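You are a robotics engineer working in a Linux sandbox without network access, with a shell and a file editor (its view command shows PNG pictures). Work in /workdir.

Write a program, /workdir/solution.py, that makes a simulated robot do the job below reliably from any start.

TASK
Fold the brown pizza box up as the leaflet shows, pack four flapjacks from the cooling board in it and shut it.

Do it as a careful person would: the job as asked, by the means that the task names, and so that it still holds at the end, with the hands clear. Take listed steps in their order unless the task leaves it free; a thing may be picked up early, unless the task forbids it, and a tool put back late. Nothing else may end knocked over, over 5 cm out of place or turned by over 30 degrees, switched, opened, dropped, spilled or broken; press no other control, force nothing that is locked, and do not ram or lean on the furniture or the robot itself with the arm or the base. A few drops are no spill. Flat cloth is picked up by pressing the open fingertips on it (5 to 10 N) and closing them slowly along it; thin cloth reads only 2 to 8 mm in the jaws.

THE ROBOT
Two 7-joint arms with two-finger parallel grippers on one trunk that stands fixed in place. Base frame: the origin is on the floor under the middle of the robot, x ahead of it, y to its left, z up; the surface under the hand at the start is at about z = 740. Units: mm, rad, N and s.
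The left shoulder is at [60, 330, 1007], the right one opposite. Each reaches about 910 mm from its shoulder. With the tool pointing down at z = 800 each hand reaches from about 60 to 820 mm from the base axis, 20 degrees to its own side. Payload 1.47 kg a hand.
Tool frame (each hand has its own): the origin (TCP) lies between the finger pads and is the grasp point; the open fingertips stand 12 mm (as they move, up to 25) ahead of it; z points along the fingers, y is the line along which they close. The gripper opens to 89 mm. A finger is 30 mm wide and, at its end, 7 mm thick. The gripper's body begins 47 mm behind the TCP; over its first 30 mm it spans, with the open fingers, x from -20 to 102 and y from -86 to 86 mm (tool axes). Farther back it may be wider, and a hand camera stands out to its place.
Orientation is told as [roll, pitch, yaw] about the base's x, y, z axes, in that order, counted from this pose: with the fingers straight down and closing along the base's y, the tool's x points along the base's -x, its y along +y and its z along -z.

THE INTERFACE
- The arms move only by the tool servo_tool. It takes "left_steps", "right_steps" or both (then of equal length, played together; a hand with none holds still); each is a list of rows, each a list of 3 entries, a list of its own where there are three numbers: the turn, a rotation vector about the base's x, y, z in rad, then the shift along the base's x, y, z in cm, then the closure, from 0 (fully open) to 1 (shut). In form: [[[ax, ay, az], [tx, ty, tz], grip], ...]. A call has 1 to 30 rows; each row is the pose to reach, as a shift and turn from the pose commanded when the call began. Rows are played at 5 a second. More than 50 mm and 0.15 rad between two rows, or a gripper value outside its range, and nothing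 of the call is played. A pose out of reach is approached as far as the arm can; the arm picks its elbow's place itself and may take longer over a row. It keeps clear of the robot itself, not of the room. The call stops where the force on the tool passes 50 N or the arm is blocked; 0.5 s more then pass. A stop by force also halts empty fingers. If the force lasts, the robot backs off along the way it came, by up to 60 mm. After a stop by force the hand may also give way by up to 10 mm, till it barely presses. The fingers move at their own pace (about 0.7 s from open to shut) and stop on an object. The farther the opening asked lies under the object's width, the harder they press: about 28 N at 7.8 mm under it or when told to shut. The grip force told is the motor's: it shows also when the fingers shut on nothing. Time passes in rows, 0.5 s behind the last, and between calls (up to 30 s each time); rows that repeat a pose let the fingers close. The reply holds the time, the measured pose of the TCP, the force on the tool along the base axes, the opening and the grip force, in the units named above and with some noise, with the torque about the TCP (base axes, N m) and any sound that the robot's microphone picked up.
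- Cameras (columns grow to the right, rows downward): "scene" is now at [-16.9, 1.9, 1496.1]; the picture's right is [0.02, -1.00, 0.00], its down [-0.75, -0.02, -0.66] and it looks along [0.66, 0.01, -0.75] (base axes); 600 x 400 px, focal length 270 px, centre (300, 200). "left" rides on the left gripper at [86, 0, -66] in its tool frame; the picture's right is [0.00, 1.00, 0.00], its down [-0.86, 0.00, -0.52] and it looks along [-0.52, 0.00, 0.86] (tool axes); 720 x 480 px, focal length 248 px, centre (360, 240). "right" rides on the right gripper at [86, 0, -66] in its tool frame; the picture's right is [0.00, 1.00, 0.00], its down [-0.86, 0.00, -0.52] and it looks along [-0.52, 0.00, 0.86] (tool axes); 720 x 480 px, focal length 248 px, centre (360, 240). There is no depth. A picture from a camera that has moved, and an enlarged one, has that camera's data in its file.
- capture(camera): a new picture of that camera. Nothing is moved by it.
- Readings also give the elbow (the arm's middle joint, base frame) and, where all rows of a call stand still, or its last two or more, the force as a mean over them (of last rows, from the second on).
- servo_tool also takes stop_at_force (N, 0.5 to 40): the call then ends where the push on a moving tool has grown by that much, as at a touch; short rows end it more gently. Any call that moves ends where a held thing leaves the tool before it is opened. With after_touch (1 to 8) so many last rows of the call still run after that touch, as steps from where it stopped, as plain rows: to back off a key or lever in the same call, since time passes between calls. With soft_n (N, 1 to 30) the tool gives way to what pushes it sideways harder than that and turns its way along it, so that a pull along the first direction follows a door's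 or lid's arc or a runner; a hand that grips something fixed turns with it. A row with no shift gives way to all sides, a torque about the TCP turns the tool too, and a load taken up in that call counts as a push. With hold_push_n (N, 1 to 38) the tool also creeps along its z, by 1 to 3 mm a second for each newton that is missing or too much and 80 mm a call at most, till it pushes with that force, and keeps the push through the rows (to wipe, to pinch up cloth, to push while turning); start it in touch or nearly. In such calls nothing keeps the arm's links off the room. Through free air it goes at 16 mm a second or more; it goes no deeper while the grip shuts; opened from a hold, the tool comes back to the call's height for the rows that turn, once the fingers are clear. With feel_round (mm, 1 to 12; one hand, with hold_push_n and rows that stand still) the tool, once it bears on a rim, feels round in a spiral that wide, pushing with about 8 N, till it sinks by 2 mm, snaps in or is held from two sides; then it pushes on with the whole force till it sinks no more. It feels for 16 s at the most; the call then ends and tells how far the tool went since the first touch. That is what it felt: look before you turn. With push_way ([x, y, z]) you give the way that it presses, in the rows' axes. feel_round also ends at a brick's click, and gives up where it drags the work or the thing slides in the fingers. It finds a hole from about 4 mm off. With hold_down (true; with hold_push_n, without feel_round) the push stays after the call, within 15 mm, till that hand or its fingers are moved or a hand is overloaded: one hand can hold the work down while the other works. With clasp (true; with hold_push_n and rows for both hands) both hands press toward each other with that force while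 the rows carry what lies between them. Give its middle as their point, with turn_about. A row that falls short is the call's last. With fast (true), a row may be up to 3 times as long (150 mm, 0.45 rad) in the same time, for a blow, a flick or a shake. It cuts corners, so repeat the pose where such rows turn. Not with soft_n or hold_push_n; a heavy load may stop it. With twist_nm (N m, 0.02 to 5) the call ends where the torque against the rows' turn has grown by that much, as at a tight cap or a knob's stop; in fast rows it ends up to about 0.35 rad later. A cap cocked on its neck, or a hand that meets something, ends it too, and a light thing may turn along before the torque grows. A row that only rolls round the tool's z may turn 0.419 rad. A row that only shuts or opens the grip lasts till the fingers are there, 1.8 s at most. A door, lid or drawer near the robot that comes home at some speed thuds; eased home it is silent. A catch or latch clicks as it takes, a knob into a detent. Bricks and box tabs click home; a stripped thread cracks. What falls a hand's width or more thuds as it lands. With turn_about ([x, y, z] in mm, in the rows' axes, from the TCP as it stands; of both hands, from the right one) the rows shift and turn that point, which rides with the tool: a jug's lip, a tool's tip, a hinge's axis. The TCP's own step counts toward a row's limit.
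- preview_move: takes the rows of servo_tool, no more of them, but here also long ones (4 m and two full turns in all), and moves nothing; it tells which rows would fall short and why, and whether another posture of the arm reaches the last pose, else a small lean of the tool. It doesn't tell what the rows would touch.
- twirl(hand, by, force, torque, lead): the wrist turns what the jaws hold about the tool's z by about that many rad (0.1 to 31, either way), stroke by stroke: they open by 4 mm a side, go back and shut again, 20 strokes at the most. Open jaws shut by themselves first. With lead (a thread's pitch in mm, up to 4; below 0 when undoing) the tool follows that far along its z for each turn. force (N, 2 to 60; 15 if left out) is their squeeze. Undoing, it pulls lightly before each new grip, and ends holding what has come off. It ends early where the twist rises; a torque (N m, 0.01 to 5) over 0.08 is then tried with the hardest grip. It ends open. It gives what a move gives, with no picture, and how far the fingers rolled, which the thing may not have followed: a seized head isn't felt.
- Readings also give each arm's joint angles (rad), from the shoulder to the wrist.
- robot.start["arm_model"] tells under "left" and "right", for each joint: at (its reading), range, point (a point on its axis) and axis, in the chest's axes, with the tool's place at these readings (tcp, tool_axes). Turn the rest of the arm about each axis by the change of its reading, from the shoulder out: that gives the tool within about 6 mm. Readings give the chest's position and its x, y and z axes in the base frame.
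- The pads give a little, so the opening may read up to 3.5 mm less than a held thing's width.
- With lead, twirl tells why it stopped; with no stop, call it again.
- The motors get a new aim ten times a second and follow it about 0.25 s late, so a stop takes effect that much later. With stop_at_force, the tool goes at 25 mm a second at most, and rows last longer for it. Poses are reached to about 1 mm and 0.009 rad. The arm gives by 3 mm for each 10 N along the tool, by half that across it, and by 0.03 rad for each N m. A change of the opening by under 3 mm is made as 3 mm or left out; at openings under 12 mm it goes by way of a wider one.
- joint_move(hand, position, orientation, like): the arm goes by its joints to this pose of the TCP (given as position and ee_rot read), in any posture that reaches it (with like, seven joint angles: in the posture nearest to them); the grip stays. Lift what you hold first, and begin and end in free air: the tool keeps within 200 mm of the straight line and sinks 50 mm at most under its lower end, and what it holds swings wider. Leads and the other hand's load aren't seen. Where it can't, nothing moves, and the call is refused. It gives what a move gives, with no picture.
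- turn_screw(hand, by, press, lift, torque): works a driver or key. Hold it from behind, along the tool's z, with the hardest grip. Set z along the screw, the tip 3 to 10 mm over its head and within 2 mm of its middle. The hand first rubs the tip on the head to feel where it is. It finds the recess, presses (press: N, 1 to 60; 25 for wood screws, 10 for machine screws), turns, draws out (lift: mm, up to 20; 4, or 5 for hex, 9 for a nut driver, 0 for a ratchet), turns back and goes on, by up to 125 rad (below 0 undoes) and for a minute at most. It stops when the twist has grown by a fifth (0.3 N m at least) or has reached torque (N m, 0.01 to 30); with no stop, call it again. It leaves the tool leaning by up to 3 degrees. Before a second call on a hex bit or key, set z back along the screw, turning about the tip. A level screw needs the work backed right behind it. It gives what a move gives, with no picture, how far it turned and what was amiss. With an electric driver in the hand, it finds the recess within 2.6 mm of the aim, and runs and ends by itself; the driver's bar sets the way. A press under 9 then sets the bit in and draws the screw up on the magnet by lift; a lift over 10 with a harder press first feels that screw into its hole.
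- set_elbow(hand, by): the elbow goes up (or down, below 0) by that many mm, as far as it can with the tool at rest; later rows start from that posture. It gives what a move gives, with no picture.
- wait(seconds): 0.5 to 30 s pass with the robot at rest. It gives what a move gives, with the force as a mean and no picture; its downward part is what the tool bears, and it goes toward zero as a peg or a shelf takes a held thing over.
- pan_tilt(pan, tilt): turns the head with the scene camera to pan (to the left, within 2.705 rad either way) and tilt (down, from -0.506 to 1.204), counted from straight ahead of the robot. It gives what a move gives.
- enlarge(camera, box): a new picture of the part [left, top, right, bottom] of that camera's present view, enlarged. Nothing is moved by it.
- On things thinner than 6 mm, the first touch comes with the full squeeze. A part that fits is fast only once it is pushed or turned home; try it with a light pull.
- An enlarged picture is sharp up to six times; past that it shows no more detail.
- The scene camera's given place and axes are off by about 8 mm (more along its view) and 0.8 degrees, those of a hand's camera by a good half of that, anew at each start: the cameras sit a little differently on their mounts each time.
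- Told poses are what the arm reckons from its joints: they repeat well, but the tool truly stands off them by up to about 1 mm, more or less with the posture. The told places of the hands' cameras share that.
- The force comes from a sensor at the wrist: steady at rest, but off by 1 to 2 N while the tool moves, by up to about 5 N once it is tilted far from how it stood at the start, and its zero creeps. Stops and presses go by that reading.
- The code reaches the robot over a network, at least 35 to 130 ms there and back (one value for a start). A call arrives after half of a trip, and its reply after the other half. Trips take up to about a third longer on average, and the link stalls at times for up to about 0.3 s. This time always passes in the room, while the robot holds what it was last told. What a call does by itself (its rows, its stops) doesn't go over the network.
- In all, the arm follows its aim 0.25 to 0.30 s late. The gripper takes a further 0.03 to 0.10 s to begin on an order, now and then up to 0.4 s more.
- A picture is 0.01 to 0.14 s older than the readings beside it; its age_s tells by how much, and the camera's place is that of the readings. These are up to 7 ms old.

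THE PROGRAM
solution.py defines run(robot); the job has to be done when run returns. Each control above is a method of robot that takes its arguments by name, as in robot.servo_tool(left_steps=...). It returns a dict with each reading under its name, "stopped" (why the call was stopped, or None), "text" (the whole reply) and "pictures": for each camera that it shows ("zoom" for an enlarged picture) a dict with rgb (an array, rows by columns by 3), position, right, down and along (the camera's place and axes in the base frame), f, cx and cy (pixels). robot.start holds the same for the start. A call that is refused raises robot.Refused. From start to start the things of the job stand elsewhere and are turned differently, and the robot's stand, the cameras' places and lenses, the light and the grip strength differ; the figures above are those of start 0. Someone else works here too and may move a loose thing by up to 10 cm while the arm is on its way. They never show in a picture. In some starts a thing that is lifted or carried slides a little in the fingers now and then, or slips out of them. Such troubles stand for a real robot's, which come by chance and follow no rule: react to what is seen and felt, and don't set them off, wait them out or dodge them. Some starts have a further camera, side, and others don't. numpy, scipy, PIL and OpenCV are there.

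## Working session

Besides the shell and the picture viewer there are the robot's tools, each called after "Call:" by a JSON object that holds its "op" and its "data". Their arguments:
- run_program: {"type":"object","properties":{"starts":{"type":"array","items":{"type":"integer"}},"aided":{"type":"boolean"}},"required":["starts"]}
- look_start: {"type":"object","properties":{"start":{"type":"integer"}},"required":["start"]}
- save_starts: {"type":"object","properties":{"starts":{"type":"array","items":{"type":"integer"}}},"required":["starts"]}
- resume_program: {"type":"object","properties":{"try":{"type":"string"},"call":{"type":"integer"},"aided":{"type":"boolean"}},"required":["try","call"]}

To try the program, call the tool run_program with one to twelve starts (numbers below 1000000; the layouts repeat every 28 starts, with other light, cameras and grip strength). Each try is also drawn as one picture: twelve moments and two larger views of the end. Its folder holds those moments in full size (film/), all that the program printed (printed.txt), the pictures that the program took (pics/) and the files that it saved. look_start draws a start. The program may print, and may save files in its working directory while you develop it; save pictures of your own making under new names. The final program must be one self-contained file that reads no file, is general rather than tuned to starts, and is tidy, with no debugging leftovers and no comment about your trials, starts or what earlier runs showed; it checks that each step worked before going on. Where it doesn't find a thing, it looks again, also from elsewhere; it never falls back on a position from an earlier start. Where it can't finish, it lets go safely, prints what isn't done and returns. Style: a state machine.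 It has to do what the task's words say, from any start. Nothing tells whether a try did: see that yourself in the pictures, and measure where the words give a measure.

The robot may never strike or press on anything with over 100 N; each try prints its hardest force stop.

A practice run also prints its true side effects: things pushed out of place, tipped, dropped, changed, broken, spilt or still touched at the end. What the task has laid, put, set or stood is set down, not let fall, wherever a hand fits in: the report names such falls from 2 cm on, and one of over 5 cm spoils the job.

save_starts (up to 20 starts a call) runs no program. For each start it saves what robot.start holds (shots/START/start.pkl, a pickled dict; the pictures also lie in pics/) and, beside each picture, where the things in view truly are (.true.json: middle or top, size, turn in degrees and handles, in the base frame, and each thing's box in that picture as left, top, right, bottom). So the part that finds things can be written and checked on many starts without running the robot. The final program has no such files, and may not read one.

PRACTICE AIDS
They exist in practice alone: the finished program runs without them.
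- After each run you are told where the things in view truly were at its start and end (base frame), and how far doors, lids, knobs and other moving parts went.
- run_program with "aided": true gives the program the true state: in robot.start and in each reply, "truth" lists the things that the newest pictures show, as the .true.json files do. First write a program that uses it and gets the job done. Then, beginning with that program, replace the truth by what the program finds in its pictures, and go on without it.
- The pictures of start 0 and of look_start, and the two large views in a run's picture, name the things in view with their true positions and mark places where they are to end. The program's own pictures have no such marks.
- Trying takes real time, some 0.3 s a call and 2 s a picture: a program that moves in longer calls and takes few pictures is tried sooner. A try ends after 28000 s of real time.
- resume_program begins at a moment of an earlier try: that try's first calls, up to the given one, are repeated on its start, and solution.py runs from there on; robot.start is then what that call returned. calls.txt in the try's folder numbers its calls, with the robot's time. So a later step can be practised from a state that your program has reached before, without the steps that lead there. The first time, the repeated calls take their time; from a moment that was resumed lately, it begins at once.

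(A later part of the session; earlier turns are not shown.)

```bash
cd /workdir; sed -n 1,360p dev/steps.py
```

```text
def rad(d): return math.radians(d)
def look(b, k=75, tag=''):
    t = b.parts['box']; c = b.scene
    u = proj(c, V(*t['centre']) + V(0, 0, 20))
    r = b.r.enlarge(camera='scene', box=[float(x) for x in (u[0] - k, u[1] - k / 1.5, u[0] + k, u[1] + k / 1.5)]); b.note(r); t = b.parts['box']
    print('   ', tag, ', '.join(f"{x['name'][16:]}={x['now']:.0f}" for x in r['truth'] if 'now' in x), '|', t['centre'], t['yaw'], t['tilt'])
    b.B, b.RB = boxframe(b)
def peek(b, cam, tag=''):
    r = b.r.capture(camera=cam); b.note(r); t = b.parts['box']
    print('   ', tag, ', '.join(f"{x['name'][16:]}={x['now']:.0f}" for x in r['truth'] if 'now' in x), '|', t['centre'], t['yaw'], t['tilt'])
    b.B, b.RB = boxframe(b)
def begin(robot):
    b = Bot(robot); b.scene = b.cap('scene'); b.B, b.RB = boxframe(b); return b
def tip(p, R, w=0): return p - R @ V(0, 0, reach(w))
def sh(b, t, h):
    o = 'left' if h == 'right' else 'right'
    p, R = b.meas(h); q = b.RB.T @ (p + R @ V(0, 0, reach(b.last[h + '_width'])) - b.B(0, 0, 0))
    print(t, 't=%.0f' % b.last['time_s'], 'tip', q, 'w', b.last[h + '_width'], 'F', b.RB.T @ b.F(h), 'other', b.RB.T @ b.F(o))
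def press(b, h, x, y, R, w, n, z=3):
    B = b.B
    b.go(**{h: [(tip(B(x, y, 70), R, w), R, gw(w)), (tip(B(x, y, z + 8), R, w), R, gw(w))]})
    b.go(**{h: [(None,)] * 8}, hold_push_n=n, hold_down=True, push_way=[0, 0, -1])
    F = b.F(h) * V(1, 1, 0)
    b.go(**{h: [(b.cmd[h][0] + F * 0.3,)] * 3}, hold_push_n=n, hold_down=True, push_way=[0, 0, -1]); sh(b, 'hold', h)
def up(b, h, dz=70):
    b.go(**{h: [(b.meas(h)[0] + V(0, 0, dz),)]})
def side(b, s):
    B, RB = b.B, b.RB
    R = RB @ tool(90, 90 - 90 * s, 4); W = 70
    sd = s * np.sign((RB.T @ R)[0, 1])
    f = lambda x, z: fing(B(s * x, 35, z), R, W, sd)
    b.go(right=[(f(137, 70), R, gw(W)), (f(137, 7), R, gw(W))])
    b.go(right=[(f(136, -5),)], v=2, stop_at_force=3)
    z0 = b.meas('right')[0][2] - f(0, 0)[2]; print('z0', z0)
    b.go(right=[(f(132, z0 - 1),), (f(118, z0 - 1),)], v=2); sh(b, 'preload', 'right')
    P = []
    for th, pre in ((5, 12), (10, 12), (15, 12), (20, 12), (25, 12), (30, 11), (40, 9), (50, 7), (60, 5)):
        t = rad(th)
        P.append((f(81.5 + (48.5 - pre) * math.cos(t) - 1.5 * math.sin(t), z0 - 1 + (48.5 - pre + 4) * math.sin(t) + 1 * min(1, th / 10)),))
    b.go(right=P[:5], v=2); sh(b, 'lift25', 'right')
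    b.go(right=P[5:], v=3); sh(b, 'lift60', 'right'); peek(b, 'right')
    P = [(f(83, z0 + 36),)]
    for th in (105, 120, 134):
        t = rad(th)
        P.append((f(81.5 + 36 * math.cos(t) + 1.5 * math.sin(t), z0 + 1.5 + 36 * math.sin(t) - 1.5 * math.cos(t)),))
    b.go(right=P + [P[-1]] * 18, v=5); sh(b, 'over', 'right'); peek(b, 'right')
    b.go(right=[(f(75, 60),), (f(90, 75),)], v=10); peek(b, 'right')
def ear(b, h, s, e, end=140):
    B, RB = b.B, b.RB
    R = RB @ tool(90)
    def f(a, r=40, z=9):
        t = rad(a); d = V(-math.sin(t), math.cos(t)); n = V(math.cos(t), math.sin(t))
        half = 13.5 * abs(n[0]) + 15 * abs(n[1]) + 1.5
        q = V(83.5, 73) + d * r + n * half
        return tip(B(s * q[0], e * q[1], z), R)
    b.go(**{h: [(f(-30, z=75), R, 1), (f(-30), R, 1)]})
    b.go(**{h: [(f(a),) for a in range(-15, 91, 15)]}, v=8); sh(b, 'ear90', h); peek(b, h)
    b.go(**{h: [(f(a),) for a in np.linspace(100, end, 4)] + [(f(end),)] * 15}, v=8); sh(b, 'ear', h); peek(b, h)
    b.go(**{h: [(f(end - 15) + V(0, 0, 5),), (f(end - 15, z=75),)]}, v=25); peek(b, h)
def lift(b, h, f, n, L, z0, force, angles, v=3):
    """f(u,z): TCP for pad edge at distance u from crease; n outward unit vector (world). returns u of the edge"""
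    u = L - 8
    b.go(**{h: [(f(L + 4, z0 - 0.7),), (f(u, z0 - 0.7),)] + [(None,)]}, v=3)
    for k in range(3):
        F = b.F(h) @ n
        if F > force - 1.5: break
        u -= min(6, (force - F) / 1.1)
        b.go(**{h: [(f(u, z0 - 0.7),)] * 2}, v=3)
    sh(b, 'preload u=%.1f' % u, h)
    return u
def side2(b, s, force, stages):
    B, RB = b.B, b.RB
    R = RB @ tool(90, 90 - 90 * s, 3); W = 70
    sd = s * np.sign((RB.T @ R)[0, 1]); n = RB @ V(s, 0, 0)
    f = lambda u, z: fing(B(s * (81.5 + u), 35, z), R, W, sd)
    b.go(right=[(f(56, 70), R, gw(W)), (f(56, 7), R, gw(W))])
    b.go(right=[(f(56, -5),)], v=2, stop_at_force=3)
    z0 = b.meas('right')[0][2] - f(0, 0)[2]; print('z0', z0)
    for top in stages:
        u = lift(b, 'right', f, n, 48.5, z0, force, None)
        P = [(f(u * math.cos(rad(t)), z0 + u * math.sin(rad(t))),) for t in np.arange(8, top + 1, 8)]
        b.go(right=P + [P[-1]], v=6); sh(b, 'lift%d' % top, 'right'); peek(b, 'right')
        b.go(right=[(f(56, z0 + u * math.sin(rad(top))),), (f(56, z0 + 1),)], v=10); peek(b, 'right')
def release(b, h, dz=40):
    w = b.last[h + '_width']
    b.go(**{h: [(b.meas(h)[0] + V(0, 0, dz), None, gw(w + 6) if w > 5 else 1)]}, v=15)
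def edgelift(b, h, f, n, L, force=12, top=50, z0=None):
    """f(u,z): TCP for the pad's lower edge at u from the crease. Returns (z0, shift of the edge from nominal)."""
    b.go(**{h: [(f(L + 8, 70), f.R, 0), (f(L + 8, 6), f.R, 0)]})
    b.go(**{h: [(f(L + 8, -5),)]}, v=2, stop_at_force=3)
    z0 = b.meas(h)[0][2] - f(0, 0)[2]; print('z0', z0)
    F0 = b.F(h)
    u = L - 8
    b.go(**{h: [(f(L + 4, z0 - 0.5),), (f(u, z0 - 0.5),), (f(u, z0 + 3),), (None,)]}, v=4)
    for k in range(3):
        F = (b.F(h) - F0) @ n; sh(b, 'preload u=%.1f' % u, h)
        if F > force - 1.5: break
        u -= min(6, (force - F) / 1.1)
        b.go(**{h: [(f(u, z0 + 3),)] * 2}, v=3)
    pre = L - u
    P = []
    for t in np.arange(10, top + 1, 10):
        k = np.interp(t, [30, 60], [1, 0.6]); t = rad(t)
        P.append((f((L - pre * k) * math.cos(t), z0 + (L - pre * k) * math.sin(t)),))
    b.go(**{h: P + [P[-1]]}, v=5); sh(b, 'lifted', h)
    return z0
def side(b, s):
    B, RB = b.B, b.RB
    R = RB @ tool(90, 90 - 90 * s, 3); W = 88.8
    sd = s * np.sign((RB.T @ R)[0, 1]); n = RB @ V(s, 0, 0)
    f = lambda u, z: fing(B(s * (81.5 + u), 35, z), R, W, sd); f.R = R
    z0 = edgelift(b, 'right', f, n, 48.5)
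    peek(b, 'right'); B, RB = b.B, b.RB
    P = [(f(14, z0 + 35),), (f(1.5, z0 + 36),)]
    for th in (105, 120, 134):
        t = rad(th)
        P.append((f(36 * math.cos(t) + 1.5 * math.sin(t), z0 + 1.5 + 36 * math.sin(t) - 1.5 * math.cos(t)),))
    b.go(right=P + [P[-1]] * 18, v=6); sh(b, 'over', 'right'); peek(b, 'right')
    b.go(right=[(f(-5, 60),), (f(10, 75),)], v=15); peek(b, 'right')
def edgelift(b, h, f, n, L, force=12):
    """f(u,z): TCP for the pad's lower edge at u from the crease."""
    b.go(**{h: [(f(L + 8, 70), f.R, 0), (f(L + 8, 6), f.R, 0)]})
    b.go(**{h: [(f(L + 8, -5),)]}, v=2, stop_at_force=3)
    z0 = b.meas(h)[0][2] - f(0, 0)[2]; print('z0', z0)
    F0 = b.F(h)
    u = L - 10
    b.go(**{h: [(f(L + 4, z0 - 0.5),), (f(u, z0 - 0.5),), (f(u, z0 + 3),), (None,)]}, v=4)
    F = (b.F(h) - F0) @ n; sh(b, 'preload u=%.1f' % u, h)
    u -= np.clip((force - F) / 1.1, -2, 6)
    pre = L - u
    P = [(f(u, z0 + 3),)] + [(f(u * math.cos(rad(t)), z0 + u * math.sin(rad(t))),) for t in (10, 20, 30, 38)]
    b.go(**{h: P + [P[-1]] * 4}, v=5); sh(b, 'cracked', h)
    b.go(**{h: [(f(L + 6, z0 + 20),), (f(L + 6, z0 + 1.5),)]}, v=12); peek(b, h)
    P = [(f(L - pre + 4, z0 + 2),)] + [(f(L * math.cos(rad(t)) - pre + 4, z0 + 2 + L * (math.sin(rad(t)) - 0.17)),) for t in (20, 30, 40, 50)]
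    b.go(**{h: P + [P[-1]]}, v=6); sh(b, 'lifted', h)
    return z0
def side(b, s):
    B, RB = b.B, b.RB
    R = RB @ tool(90, 90 - 90 * s, 3); W = 88.8
    sd = s * np.sign((RB.T @ R)[0, 1]); n = RB @ V(s, 0, 0)
    f = lambda u, z: fing(B(s * (81.5 + u), 35, z), R, W, sd); f.R = R
    z0 = edgelift(b, 'right', f, n, 48.5)
    peek(b, 'right'); B, RB = b.B, b.RB
    P = [(f(14, z0 + 33),), (f(1.5, z0 + 35),)]
    for th in (105, 120, 138):
        t = rad(th)
        P.append((f(36 * math.cos(t) + 1.5 * math.sin(t), z0 + 1.5 + 36 * math.sin(t) - 1.5 * math.cos(t)),))
    b.go(right=P + [P[-1]] * 18, v=6); sh(b, 'over', 'right'); peek(b, 'right')
    b.go(right=[(f(-5, 60),), (f(10, 75),)], v=15); peek(b, 'right')
def ear(b, h, s, e, end=140):
    B, RB = b.B, b.RB
    R = RB @ tool(90)
    def f(a, r=40, z=9, gap=0):
        t = rad(a); d = V(-math.sin(t), math.cos(t)); n = V(math.cos(t), math.sin(t))
        half = 13.5 * abs(n[0]) + 15 * abs(n[1]) + 1.5 + gap
        q = V(83.5, 73) + d * r + n * half
        return tip(B(s * q[0], e * q[1], z), R)
    b.go(**{h: [(f(-45, z=75), R, 1), (f(-45), R, 1)]})
    b.go(**{h: [(f(a),) for a in np.linspace(-15, end, 11)] + [(f(end),)] * 15}, v=14)
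    b.go(**{h: [(f(a),) for a in (end - 20, end - 40, 80, 60)] + [(f(60, z=85),)]}, v=25); peek(b, h)
def press(b, h, x, y, R, w, n, z=3, bias=(0, 0)):
    B = b.B
    b.go(**{h: [(tip(B(x, y, 70), R, w), R, gw(w)), (tip(B(x, y, z + 7), R, w), R, gw(w))]})
    kw = dict(hold_push_n=n, hold_down=True, push_way=[0, 0, -1])
    b.go(**{h: [(None,)] * 6}, **kw)
    F = b.F(h) * V(1, 1, 0) + b.RB @ V(*bias, 0)
    b.go(**{h: [(b.cmd[h][0] + F * 0.8,)] * 4}, **kw); sh(b, 'hold', h)
def edgelift(b, h, f, n, L, force=12, crack=38, top=50):
    """f(u,z): TCP for the pad's lower edge at u from the crease. Returns z0 and the shift of the crease."""
    at = lambda: ((b.meas(h)[0] - f(0, 0)) @ n, (b.meas(h)[0] - f(0, 0))[2])
    b.go(**{h: [(f(L + 8, 70), f.R, 0), (f(L + 8, 6), f.R, 0)]})
    b.go(**{h: [(f(L + 8, -5),)]}, v=2, stop_at_force=3)
    z0 = at()[1]
    F0 = b.F(h)
    u = L - force * 0.8
    b.go(**{h: [(f(L + 4, z0 - 0.5),), (f(u, z0 - 0.5),), (f(u, z0 + 3),), (None,)]}, v=4)
    F = (b.F(h) - F0) @ n; sh(b, 'preload u=%.1f at %s' % (u, np.round(at(), 1)), h)
    u -= np.clip((force - F) / 1.1, -2, 6)
    pre = L - u
    P = [(f(u, z0 + 3),)] + [(f(u * math.cos(rad(t)), z0 + u * math.sin(rad(t))),) for t in np.linspace(10, crack, 4)]
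    b.go(**{h: P + [P[-1]] * 4}, v=5); sh(b, 'cracked', h)
    ue, ze = at(); d = ue - math.sqrt(L * L - ze * ze) - 1.5 * ze / L + 3; print('shift', d)
    b.go(**{h: [(f(L + d + 6, z0 + 20),), (f(L + d + 6, z0 + 1.5),)]}, v=12); peek(b, h)
    P = [(f(L + d - 7, z0 + 2),)] + [(f(L * math.cos(rad(t)) + d - 8, z0 + 2 + L * (math.sin(rad(t)) - 0.17)),) for t in np.linspace(20, top, 4)]
    b.go(**{h: P + [P[-1]]}, v=6); sh(b, 'lifted', h)
    return z0
def press(b, h, x, y, R, w, n, z=3, bias=(0, 0)):
    B = b.B
    low = 15 * math.hypot(R[0, 2], R[1, 2])
    b.go(**{h: [(tip(B(x, y, 70), R, w), R, gw(w)), (tip(B(x, y, z + low + 3), R, w), R, gw(w))]})
    kw = dict(hold_push_n=n, hold_down=True, push_way=[0, 0, -1])
    for k in range(3):
        b.go(**{h: [(None,)] * 6}, **kw)
        if b.F(h)[2] > 0.7 * n: break
    F = b.F(h) * V(1, 1, 0) + b.RB @ V(*bias, 0)
    b.go(**{h: [(b.cmd[h][0] + F * 0.6,)] * 4}, **kw); sh(b, 'hold', h)
def side(b, s, peak=150):
    B, RB = b.B, b.RB
    R = RB @ tool(90, 90 - 90 * s, 3); W = 88.8
    sd = s * np.sign((RB.T @ R)[0, 1]); n = RB @ V(s, 0, 0)
    f = lambda u, z: fing(B(s * (81.5 + u), 35, z), R, W, sd); f.R = R
    z0 = edgelift(b, 'right', f, n, 48.5)
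    peek(b, 'right'); B, RB = b.B, b.RB
    def arc(th, r=39):
        t = rad(th); return f(r * math.cos(t) + 1.5 * math.sin(t), z0 + 1.5 + r * math.sin(t) - 1.5 * math.cos(t))
    P = [(f(14, z0 + 33),), (f(1.5, z0 + 37),)] + [(arc(t),) for t in (105, 120, 135, peak)]
    b.go(right=P + [P[-1]], v=6); sh(b, 'over', 'right'); peek(b, 'right')
    off = arc(peak - 3) - b.meas('right')[0]
    b.go(right=[(arc(peak) + off,)] * 26, v=6); sh(b, 'over', 'right'); peek(b, 'right')
    b.go(right=[(arc(120, 45),), (f(-5, 60),), (f(10, 75),)], v=15); peek(b, 'right')
def front_crease(b):
    B, RB = b.B, b.RB
    h = 'left'
    R = RB @ tool(180, -90, 3); W = 88.8
    sd = -np.sign((RB.T @ R)[1, 1]); n = RB @ V(0, -1, 0)
    f = lambda u, z: fing(B(0, -128 - u, z), R, W, sd); f.R = R
    z0 = edgelift(b, h, f, n, 49.5, force=12, crack=40, top=55)
    P = [(f(14, z0 + 35),), (f(1.5, z0 + 37),)]
    for th in (105, 120, 135):
        t = rad(th)
        P.append((f(36 * math.cos(t) + 1.5 * math.sin(t), z0 + 4 + 36 * math.sin(t) - 1.5 * math.cos(t)),))
    b.go(left=P + [P[-1]] * 10, v=6); sh(b, 'over', h)
    b.go(left=[(f(0, z0 + 42),), (f(30, z0 + 35),), (f(30, z0 + 1),)], v=12); peek(b, h)
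    return z0
def front_up(b, z0):
    B, RB = b.B, b.RB; h = 'left'
    sd = -np.sign(tool(180, -90, 3)[1, 1])
    def g(A, lam, w):
        R = RB @ tool(180, -90, lam); return fing(B(0, A[0], z0 + A[1]), R, w, sd), R, gw(w)
    arc = [g((-76.5 - 45 * math.cos(rad(t)), 2 + 45 * math.sin(rad(t))), 3, 88.8) for t in (0, 10, 20, 30, 40)]
    b.go(left=[g((-134, 1), 3, 88.8)] + arc, v=6); peek(b, h); B, RB = b.B, b.RB
    b.go(left=[g((-110, 33), 12, 88.8), g((-100, 34), 25, 88.8), g((-90, 35), 40, 88.8), g((-84, 35), 50, 88.8), (None,)], v=12); sh(b, '80', h); look(b)
def sync(b, h):
    p, R = b.meas(h); d = p - b.cmd[h][0]
    if np.linalg.norm(d) > 2: print('sync', h, d)
    b.cmd[h][0] = p
def release(b, h, dz=40):
    w = b.last[h + '_width']
    b.go(**{h: [(b.meas(h)[0] + V(0, 0, dz), None, gw(w + 6) if w > 5 else 1), (None,)]}, v=15); sync(b, h)
def front_lift(b, s=1, force=7, top=32):
    B, RB = b.B, b.RB; h = 'left'; W = 88.8
    R1 = tool(-90, 90 - 90 * s, 3); sd = s * np.sign(R1[0, 1]); n = RB @ V(s, 0, 0)
    def f(u, z, th=0):
        Q = rx(-th); O = V(0, -76.5, 1.5)
        p = O + Q @ (V(s * u, -172, z) - O)
        return fing(B(*p), RB @ Q @ R1, W, sd), RB @ Q @ R1, 0
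    b.go(left=[f(86, 60), f(86, 6)])
    b.go(left=[f(86, -5)], v=2, stop_at_force=3)
    z0 = (b.meas(h)[0] - f(86, 0)[0])[2]; F0 = b.F(h)
    u = 77.5 - force * 0.8
    b.go(left=[f(81, z0 - 0.5), f(u, z0 - 0.5), f(u, z0 + 2), (None,)], v=4)
    F = (b.F(h) - F0) @ n; sh(b, 'preload u=%.1f' % u, h)
    u -= np.clip((force - F) / 1.1, -2, 6)
    b.go(left=[f(u, z0 + 2)] + [f(u, z0, t) for t in np.linspace(4, top / 2, 4)], v=8); sh(b, 'half', h); peek(b, h)
    b.go(left=[f(u, z0, t) for t in np.linspace(top / 2 + 4, top, 4)] + [(None,)] * 4, v=8); sh(b, 'top', h); peek(b, h)
    b.go(left=[f(u, z0, top * 0.7), f(88, z0, top * 0.7), f(88, z0 + 50, top * 0.7)], v=12); peek(b, h)
    return z0
def front_roll(b, z0):
    B, RB = b.B, b.RB; h = 'left'
    sd = np.sign(tool(180, -90, 3)[1, 1])
    off = np.zeros(3)
    def g(P, lam, w):
        R = RB @ tool(180, -90, lam); return fing(B(0, P[0], z0 + P[1]), R, w, sd) + off, R, gw(w)
    def arc(t, r=78):
        t = rad(t); return V(-76.5 - r * math.cos(t) - 8 * math.sin(t), 1.5 + r * math.sin(t) - 8 * math.cos(t))
    b.go(left=[g((-215, 90), 10, 0), g((-200, 14), 45, 0), g((-160, 13), 45, 0)]); look(b)
    b.go(left=[g(arc(t), 45, 0) for t in np.linspace(25, 90, 7)], v=12); sh(b, 'up', h); look(b)
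    def top(t, r=27):
        t = rad(t); return V(-76.5 + r * math.sin(t) - 7 * math.cos(t), 49.6 + r * math.cos(t) + 7 * math.sin(t))
    for ts in ((15, 30), (45, 60), (75, 90)):
        b.go(left=[g(top(t), 45, 0) for t in ts] + [(None,)], v=5); sh(b, 'top%d' % ts[-1], h); look(b)
def front_lift(b, force=4.5, top=44):
    B, RB = b.B, b.RB; h = 'left'; W = 88.8; L = 101
    R = RB @ tool(180, -90, 3)
    sd = -np.sign((RB.T @ R)[1, 1]); n = RB @ V(0, -1, 0)
    f = lambda u, z: (fing(B(0, -76.5 - u, z), R, W, sd), R, 0)
    b.go(left=[f(L + 8, 60), f(L + 8, 6)])
    b.go(left=[f(L + 8, -5)], v=2, stop_at_force=3)
    z0 = (b.meas(h)[0] - f(0, 0)[0])[2]; F0 = b.F(h)
    u = L - force * 0.9
    b.go(left=[f(L + 4, z0), f(u, z0), f(u, z0 + 2.5), (None,)], v=4)
    F = (b.F(h) - F0) @ n; sh(b, 'preload u=%.1f F=%.1f' % (u, F), h)
    u -= np.clip((force - F) / 1.1, -3, 3)
    arc = lambda t: f((u - min(1.5, t / 12)) * math.cos(rad(t)) + 1.5 * math.sin(rad(t)), z0 + 1 + u * math.sin(rad(t)))
    b.go(left=[arc(t) for t in np.linspace(4, top / 2, 5)] + [(None,)], v=8); sh(b, 'half', h); peek(b, h)
    b.go(left=[arc(t) for t in np.linspace(top / 2 + 4, top, 4)] + [(None,)] * 4, v=8); sh(b, 'top', h); peek(b, h)
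    b.go(left=[f(L + 5, 55), f(L + 12, 80)], v=12); peek(b, h)
    return z0
def fine(b, cam, keys):
    r = b.r.capture(camera=cam); b.note(r)
    print('      ', {x['name'][16:]: x['now'] for x in r['truth'] if 'now' in x and x['name'][16:] in keys}, b.parts['box']['centre'], b.parts['box']['yaw'])
def front_lift(b, force=5, top=48):
    B, RB = b.B, b.RB; h = 'left'; W = 88.8; L = 101
    K = ('front wall', 'wall top', 'inner wall')
    sd = -np.sign(tool(180, -90, 3)[1, 1]); n = RB @ V(0, -1, 0)
    def f(u, z, lam=3):
        R = RB @ tool(180, -90, lam); return fing(B(0, -76.5 - u, z), R, W, sd), R, 0
    b.go(left=[f(L + 8, 60), f(L + 8, 6)])
    b.go(left=[f(L + 8, -5)], v=2, stop_at_force=3)
    z0 = (b.meas(h)[0] - f(0, 0)[0])[2]; F0 = b.F(h)
    u = L - force * 0.8
    b.go(left=[f(L + 4, z0), f(u, z0), f(u, z0 + 2.5), (None,)], v=4)
    F = (b.F(h) - F0) @ n; sh(b, 'preload u=%.1f F=%.1f' % (u, F), h)
    u -= np.clip((force - F) / 1.1, -3, 3)
    arc = lambda t, lam=3, d=0: f((u - d - min(1.5, t / 12)) * math.cos(rad(t)) + 1.5 * math.sin(rad(t)), z0 + 1 + u * math.sin(rad(t)), lam)
    b.go(left=[arc(t) for t in (4, 8, 12, 15)] + [(None,)] * 3, v=8); sh(b, 'first', h); fine(b, h, K)
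    b.go(left=[arc(t) for t in (11, 7, 4)] + [arc(3, d=-2), arc(2, d=-4), f(L + 3, z0 + 4), f(L + 3, z0 + 1), (None,)], v=8); sh(b, 'set', h); fine(b, h, K)
    b.go(left=[f(u, z0 + 1), (None,)], v=4); sh(b, 'pre2', h); fine(b, h, K)
    b.go(left=[arc(t, 3 + t, t / 10) for t in np.linspace(4, top / 2, 5)] + [(None,)], v=12); sh(b, 'half', h); fine(b, h, K)
    b.go(left=[arc(t, 3 + top / 2, t / 10) for t in np.linspace(top / 2 + 4, top, 4)] + [(None,)] * 4, v=8); sh(b, 'top', h); fine(b, h, K)
    b.go(left=[f(L + 5, 55, 20), f(L + 12, 80, 20)], v=12); fine(b, h, K)
    return z0
def front_lift(b, force=5, top=70):
    B, RB = b.B, b.RB; h = 'left'; W = 88.8; L = 101
    K = ('front wall', 'wall top', 'inner wall')
    sd = -np.sign(tool(180, -90, 3)[1, 1]); n = RB @ V(0, -1, 0)
    def f(u, z, lam=3):
        R = RB @ tool(180, -90, lam); return fing(B(0, -76.5 - u, z), R, W, sd), R, 0
    b.go(left=[f(L + 8, 60), f(L + 8, 6)])
    b.go(left=[f(L + 8, -5)], v=2, stop_at_force=3)
    z0 = (b.meas(h)[0] - f(0, 0)[0])[2]; F0 = b.F(h)
    u = L - force * 0.8
    b.go(left=[f(L + 4, z0), f(u, z0), f(u, z0 + 2.5), (None,)], v=4)
    F = (b.F(h) - F0) @ n; sh(b, 'preload u=%.1f F=%.1f' % (u, F), h)
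    u -= np.clip((force - F) / 1.1, -3, 3)
    arc = lambda t, lam=3, d=0: f((u - d - min(1.5, t / 12)) * math.cos(rad(t)) + 1.5 * math.sin(rad(t)), z0 + 1 + u * math.sin(rad(t)), lam)
    b.go(left=[arc(t) for t in (4, 8, 12, 15, 15, 11, 7, 4)] + [arc(3, d=-2), arc(2, d=-4), f(L + 3, z0 + 4), f(L + 3, z0 + 1), f(u, z0 + 1)], v=8); sh(b, 'set', h); fine(b, h, K)
    b.go(left=[arc(t, 3 + min(t, 27), t / 6) for t in np.linspace(4, top, 14)] + [(None,)] * 6, v=14); sh(b, 'top', h); fine(b, h, K)
    b.go(left=[f(85, 75, 30), f(L + 12, 70, 30)], v=20); fine(b, h, K)
    return z0
def front_roll(b, z0):
    B, RB = b.B, b.RB; h = 'left'
    sd = np.sign(tool(180, -90, 3)[1, 1])
    off = np.zeros(3)
    def g(P, lam, w):
        R = RB @ tool(180, -90, lam); return fing(B(0, P[0], z0 + P[1]), R, w, sd) + off, R, gw(w)
    def arc(t, r=85):
        t = rad(t); return V(-76.5 - r * math.cos(t) - 7 * math.sin(t), 1.5 + r * math.sin(t) - 7 * math.cos(t))
    b.go(left=[g((-185, 110), 30, 0), g((-195, 60), 45, 0), g((-185, 22), 50, 0), g(arc(20), 50, 0)]); look(b)
    b.go(left=[g(arc(t, np.interp(t, [50, 80], [85, 78])), 50, 0) for t in np.linspace(30, 90, 7)], v=14); sh(b, 'up', h); look(b)
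    def roll(al):
        t = rad(al); d = V(math.cos(t), math.sin(t)); n = V(-d[1], d[0])
        if al >= 0: P = V(-76.5, 49.6) + 30 * d + 1.5 * n
        else: P = V(-69.6, 49.6) + np.interp(al, [-60, 0], [36, 23]) * d + 1.5 * n
        A = V(np.interp(al, [-40, 0], [-78.5, -82]), np.interp(al, [-70, 20], [14, 35])); e = P - A
        lam = min(50, math.degrees(math.atan2(e[1], e[0]))); w = np.linalg.norm(e)
        return g(P + n * max(0, 7 * math.sin(rad(al - lam))), lam, w)
    for als in ((90, 75, 60, 45), (30, 15, 0), (-10, -20), (-30, -40), (-50, -60), (-70, -80)):
        b.go(left=[roll(a) for a in als] + [(None,)], v=6, w=0.08); sh(b, als[-1], h); look(b)
        if b.F(h)[2] > 30: return
        off[:] = roll(als[-1])[0] - b.meas(h)[0]; off *= 0.7; print('off', RB.T @ off)
    b.go(left=[g((-73, 14), 0, 0)] * 6, v=5); sh(b, 'shut', h); print(b.extra()); look(b)
    off *= 0
    b.go(left=[g((-73, 6), 0, 0)] * 3, v=2); sh(b, 'down', h); print(b.extra()); look(b)
    b.go(left=[(None, None, gw(30))] * 3 + [g((-58, 10), 0, 30), g((-58, 90), 0, 30)], v=25); sh(b, 'off', h); look(b)
def lift2(b, h, f, n, L, force, first, top, K=()):
    """f(u, z, lean): pose of the pad's lower edge at u from the crease."""
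    b.go(**{h: [f(L + 8, 65), f(L + 8, 6)]})
    b.go(**{h: [f(L + 8, -5)]}, v=2, stop_at_force=3)
    z0 = (b.meas(h)[0] - f(0, 0)[0])[2]; F0 = b.F(h)
```

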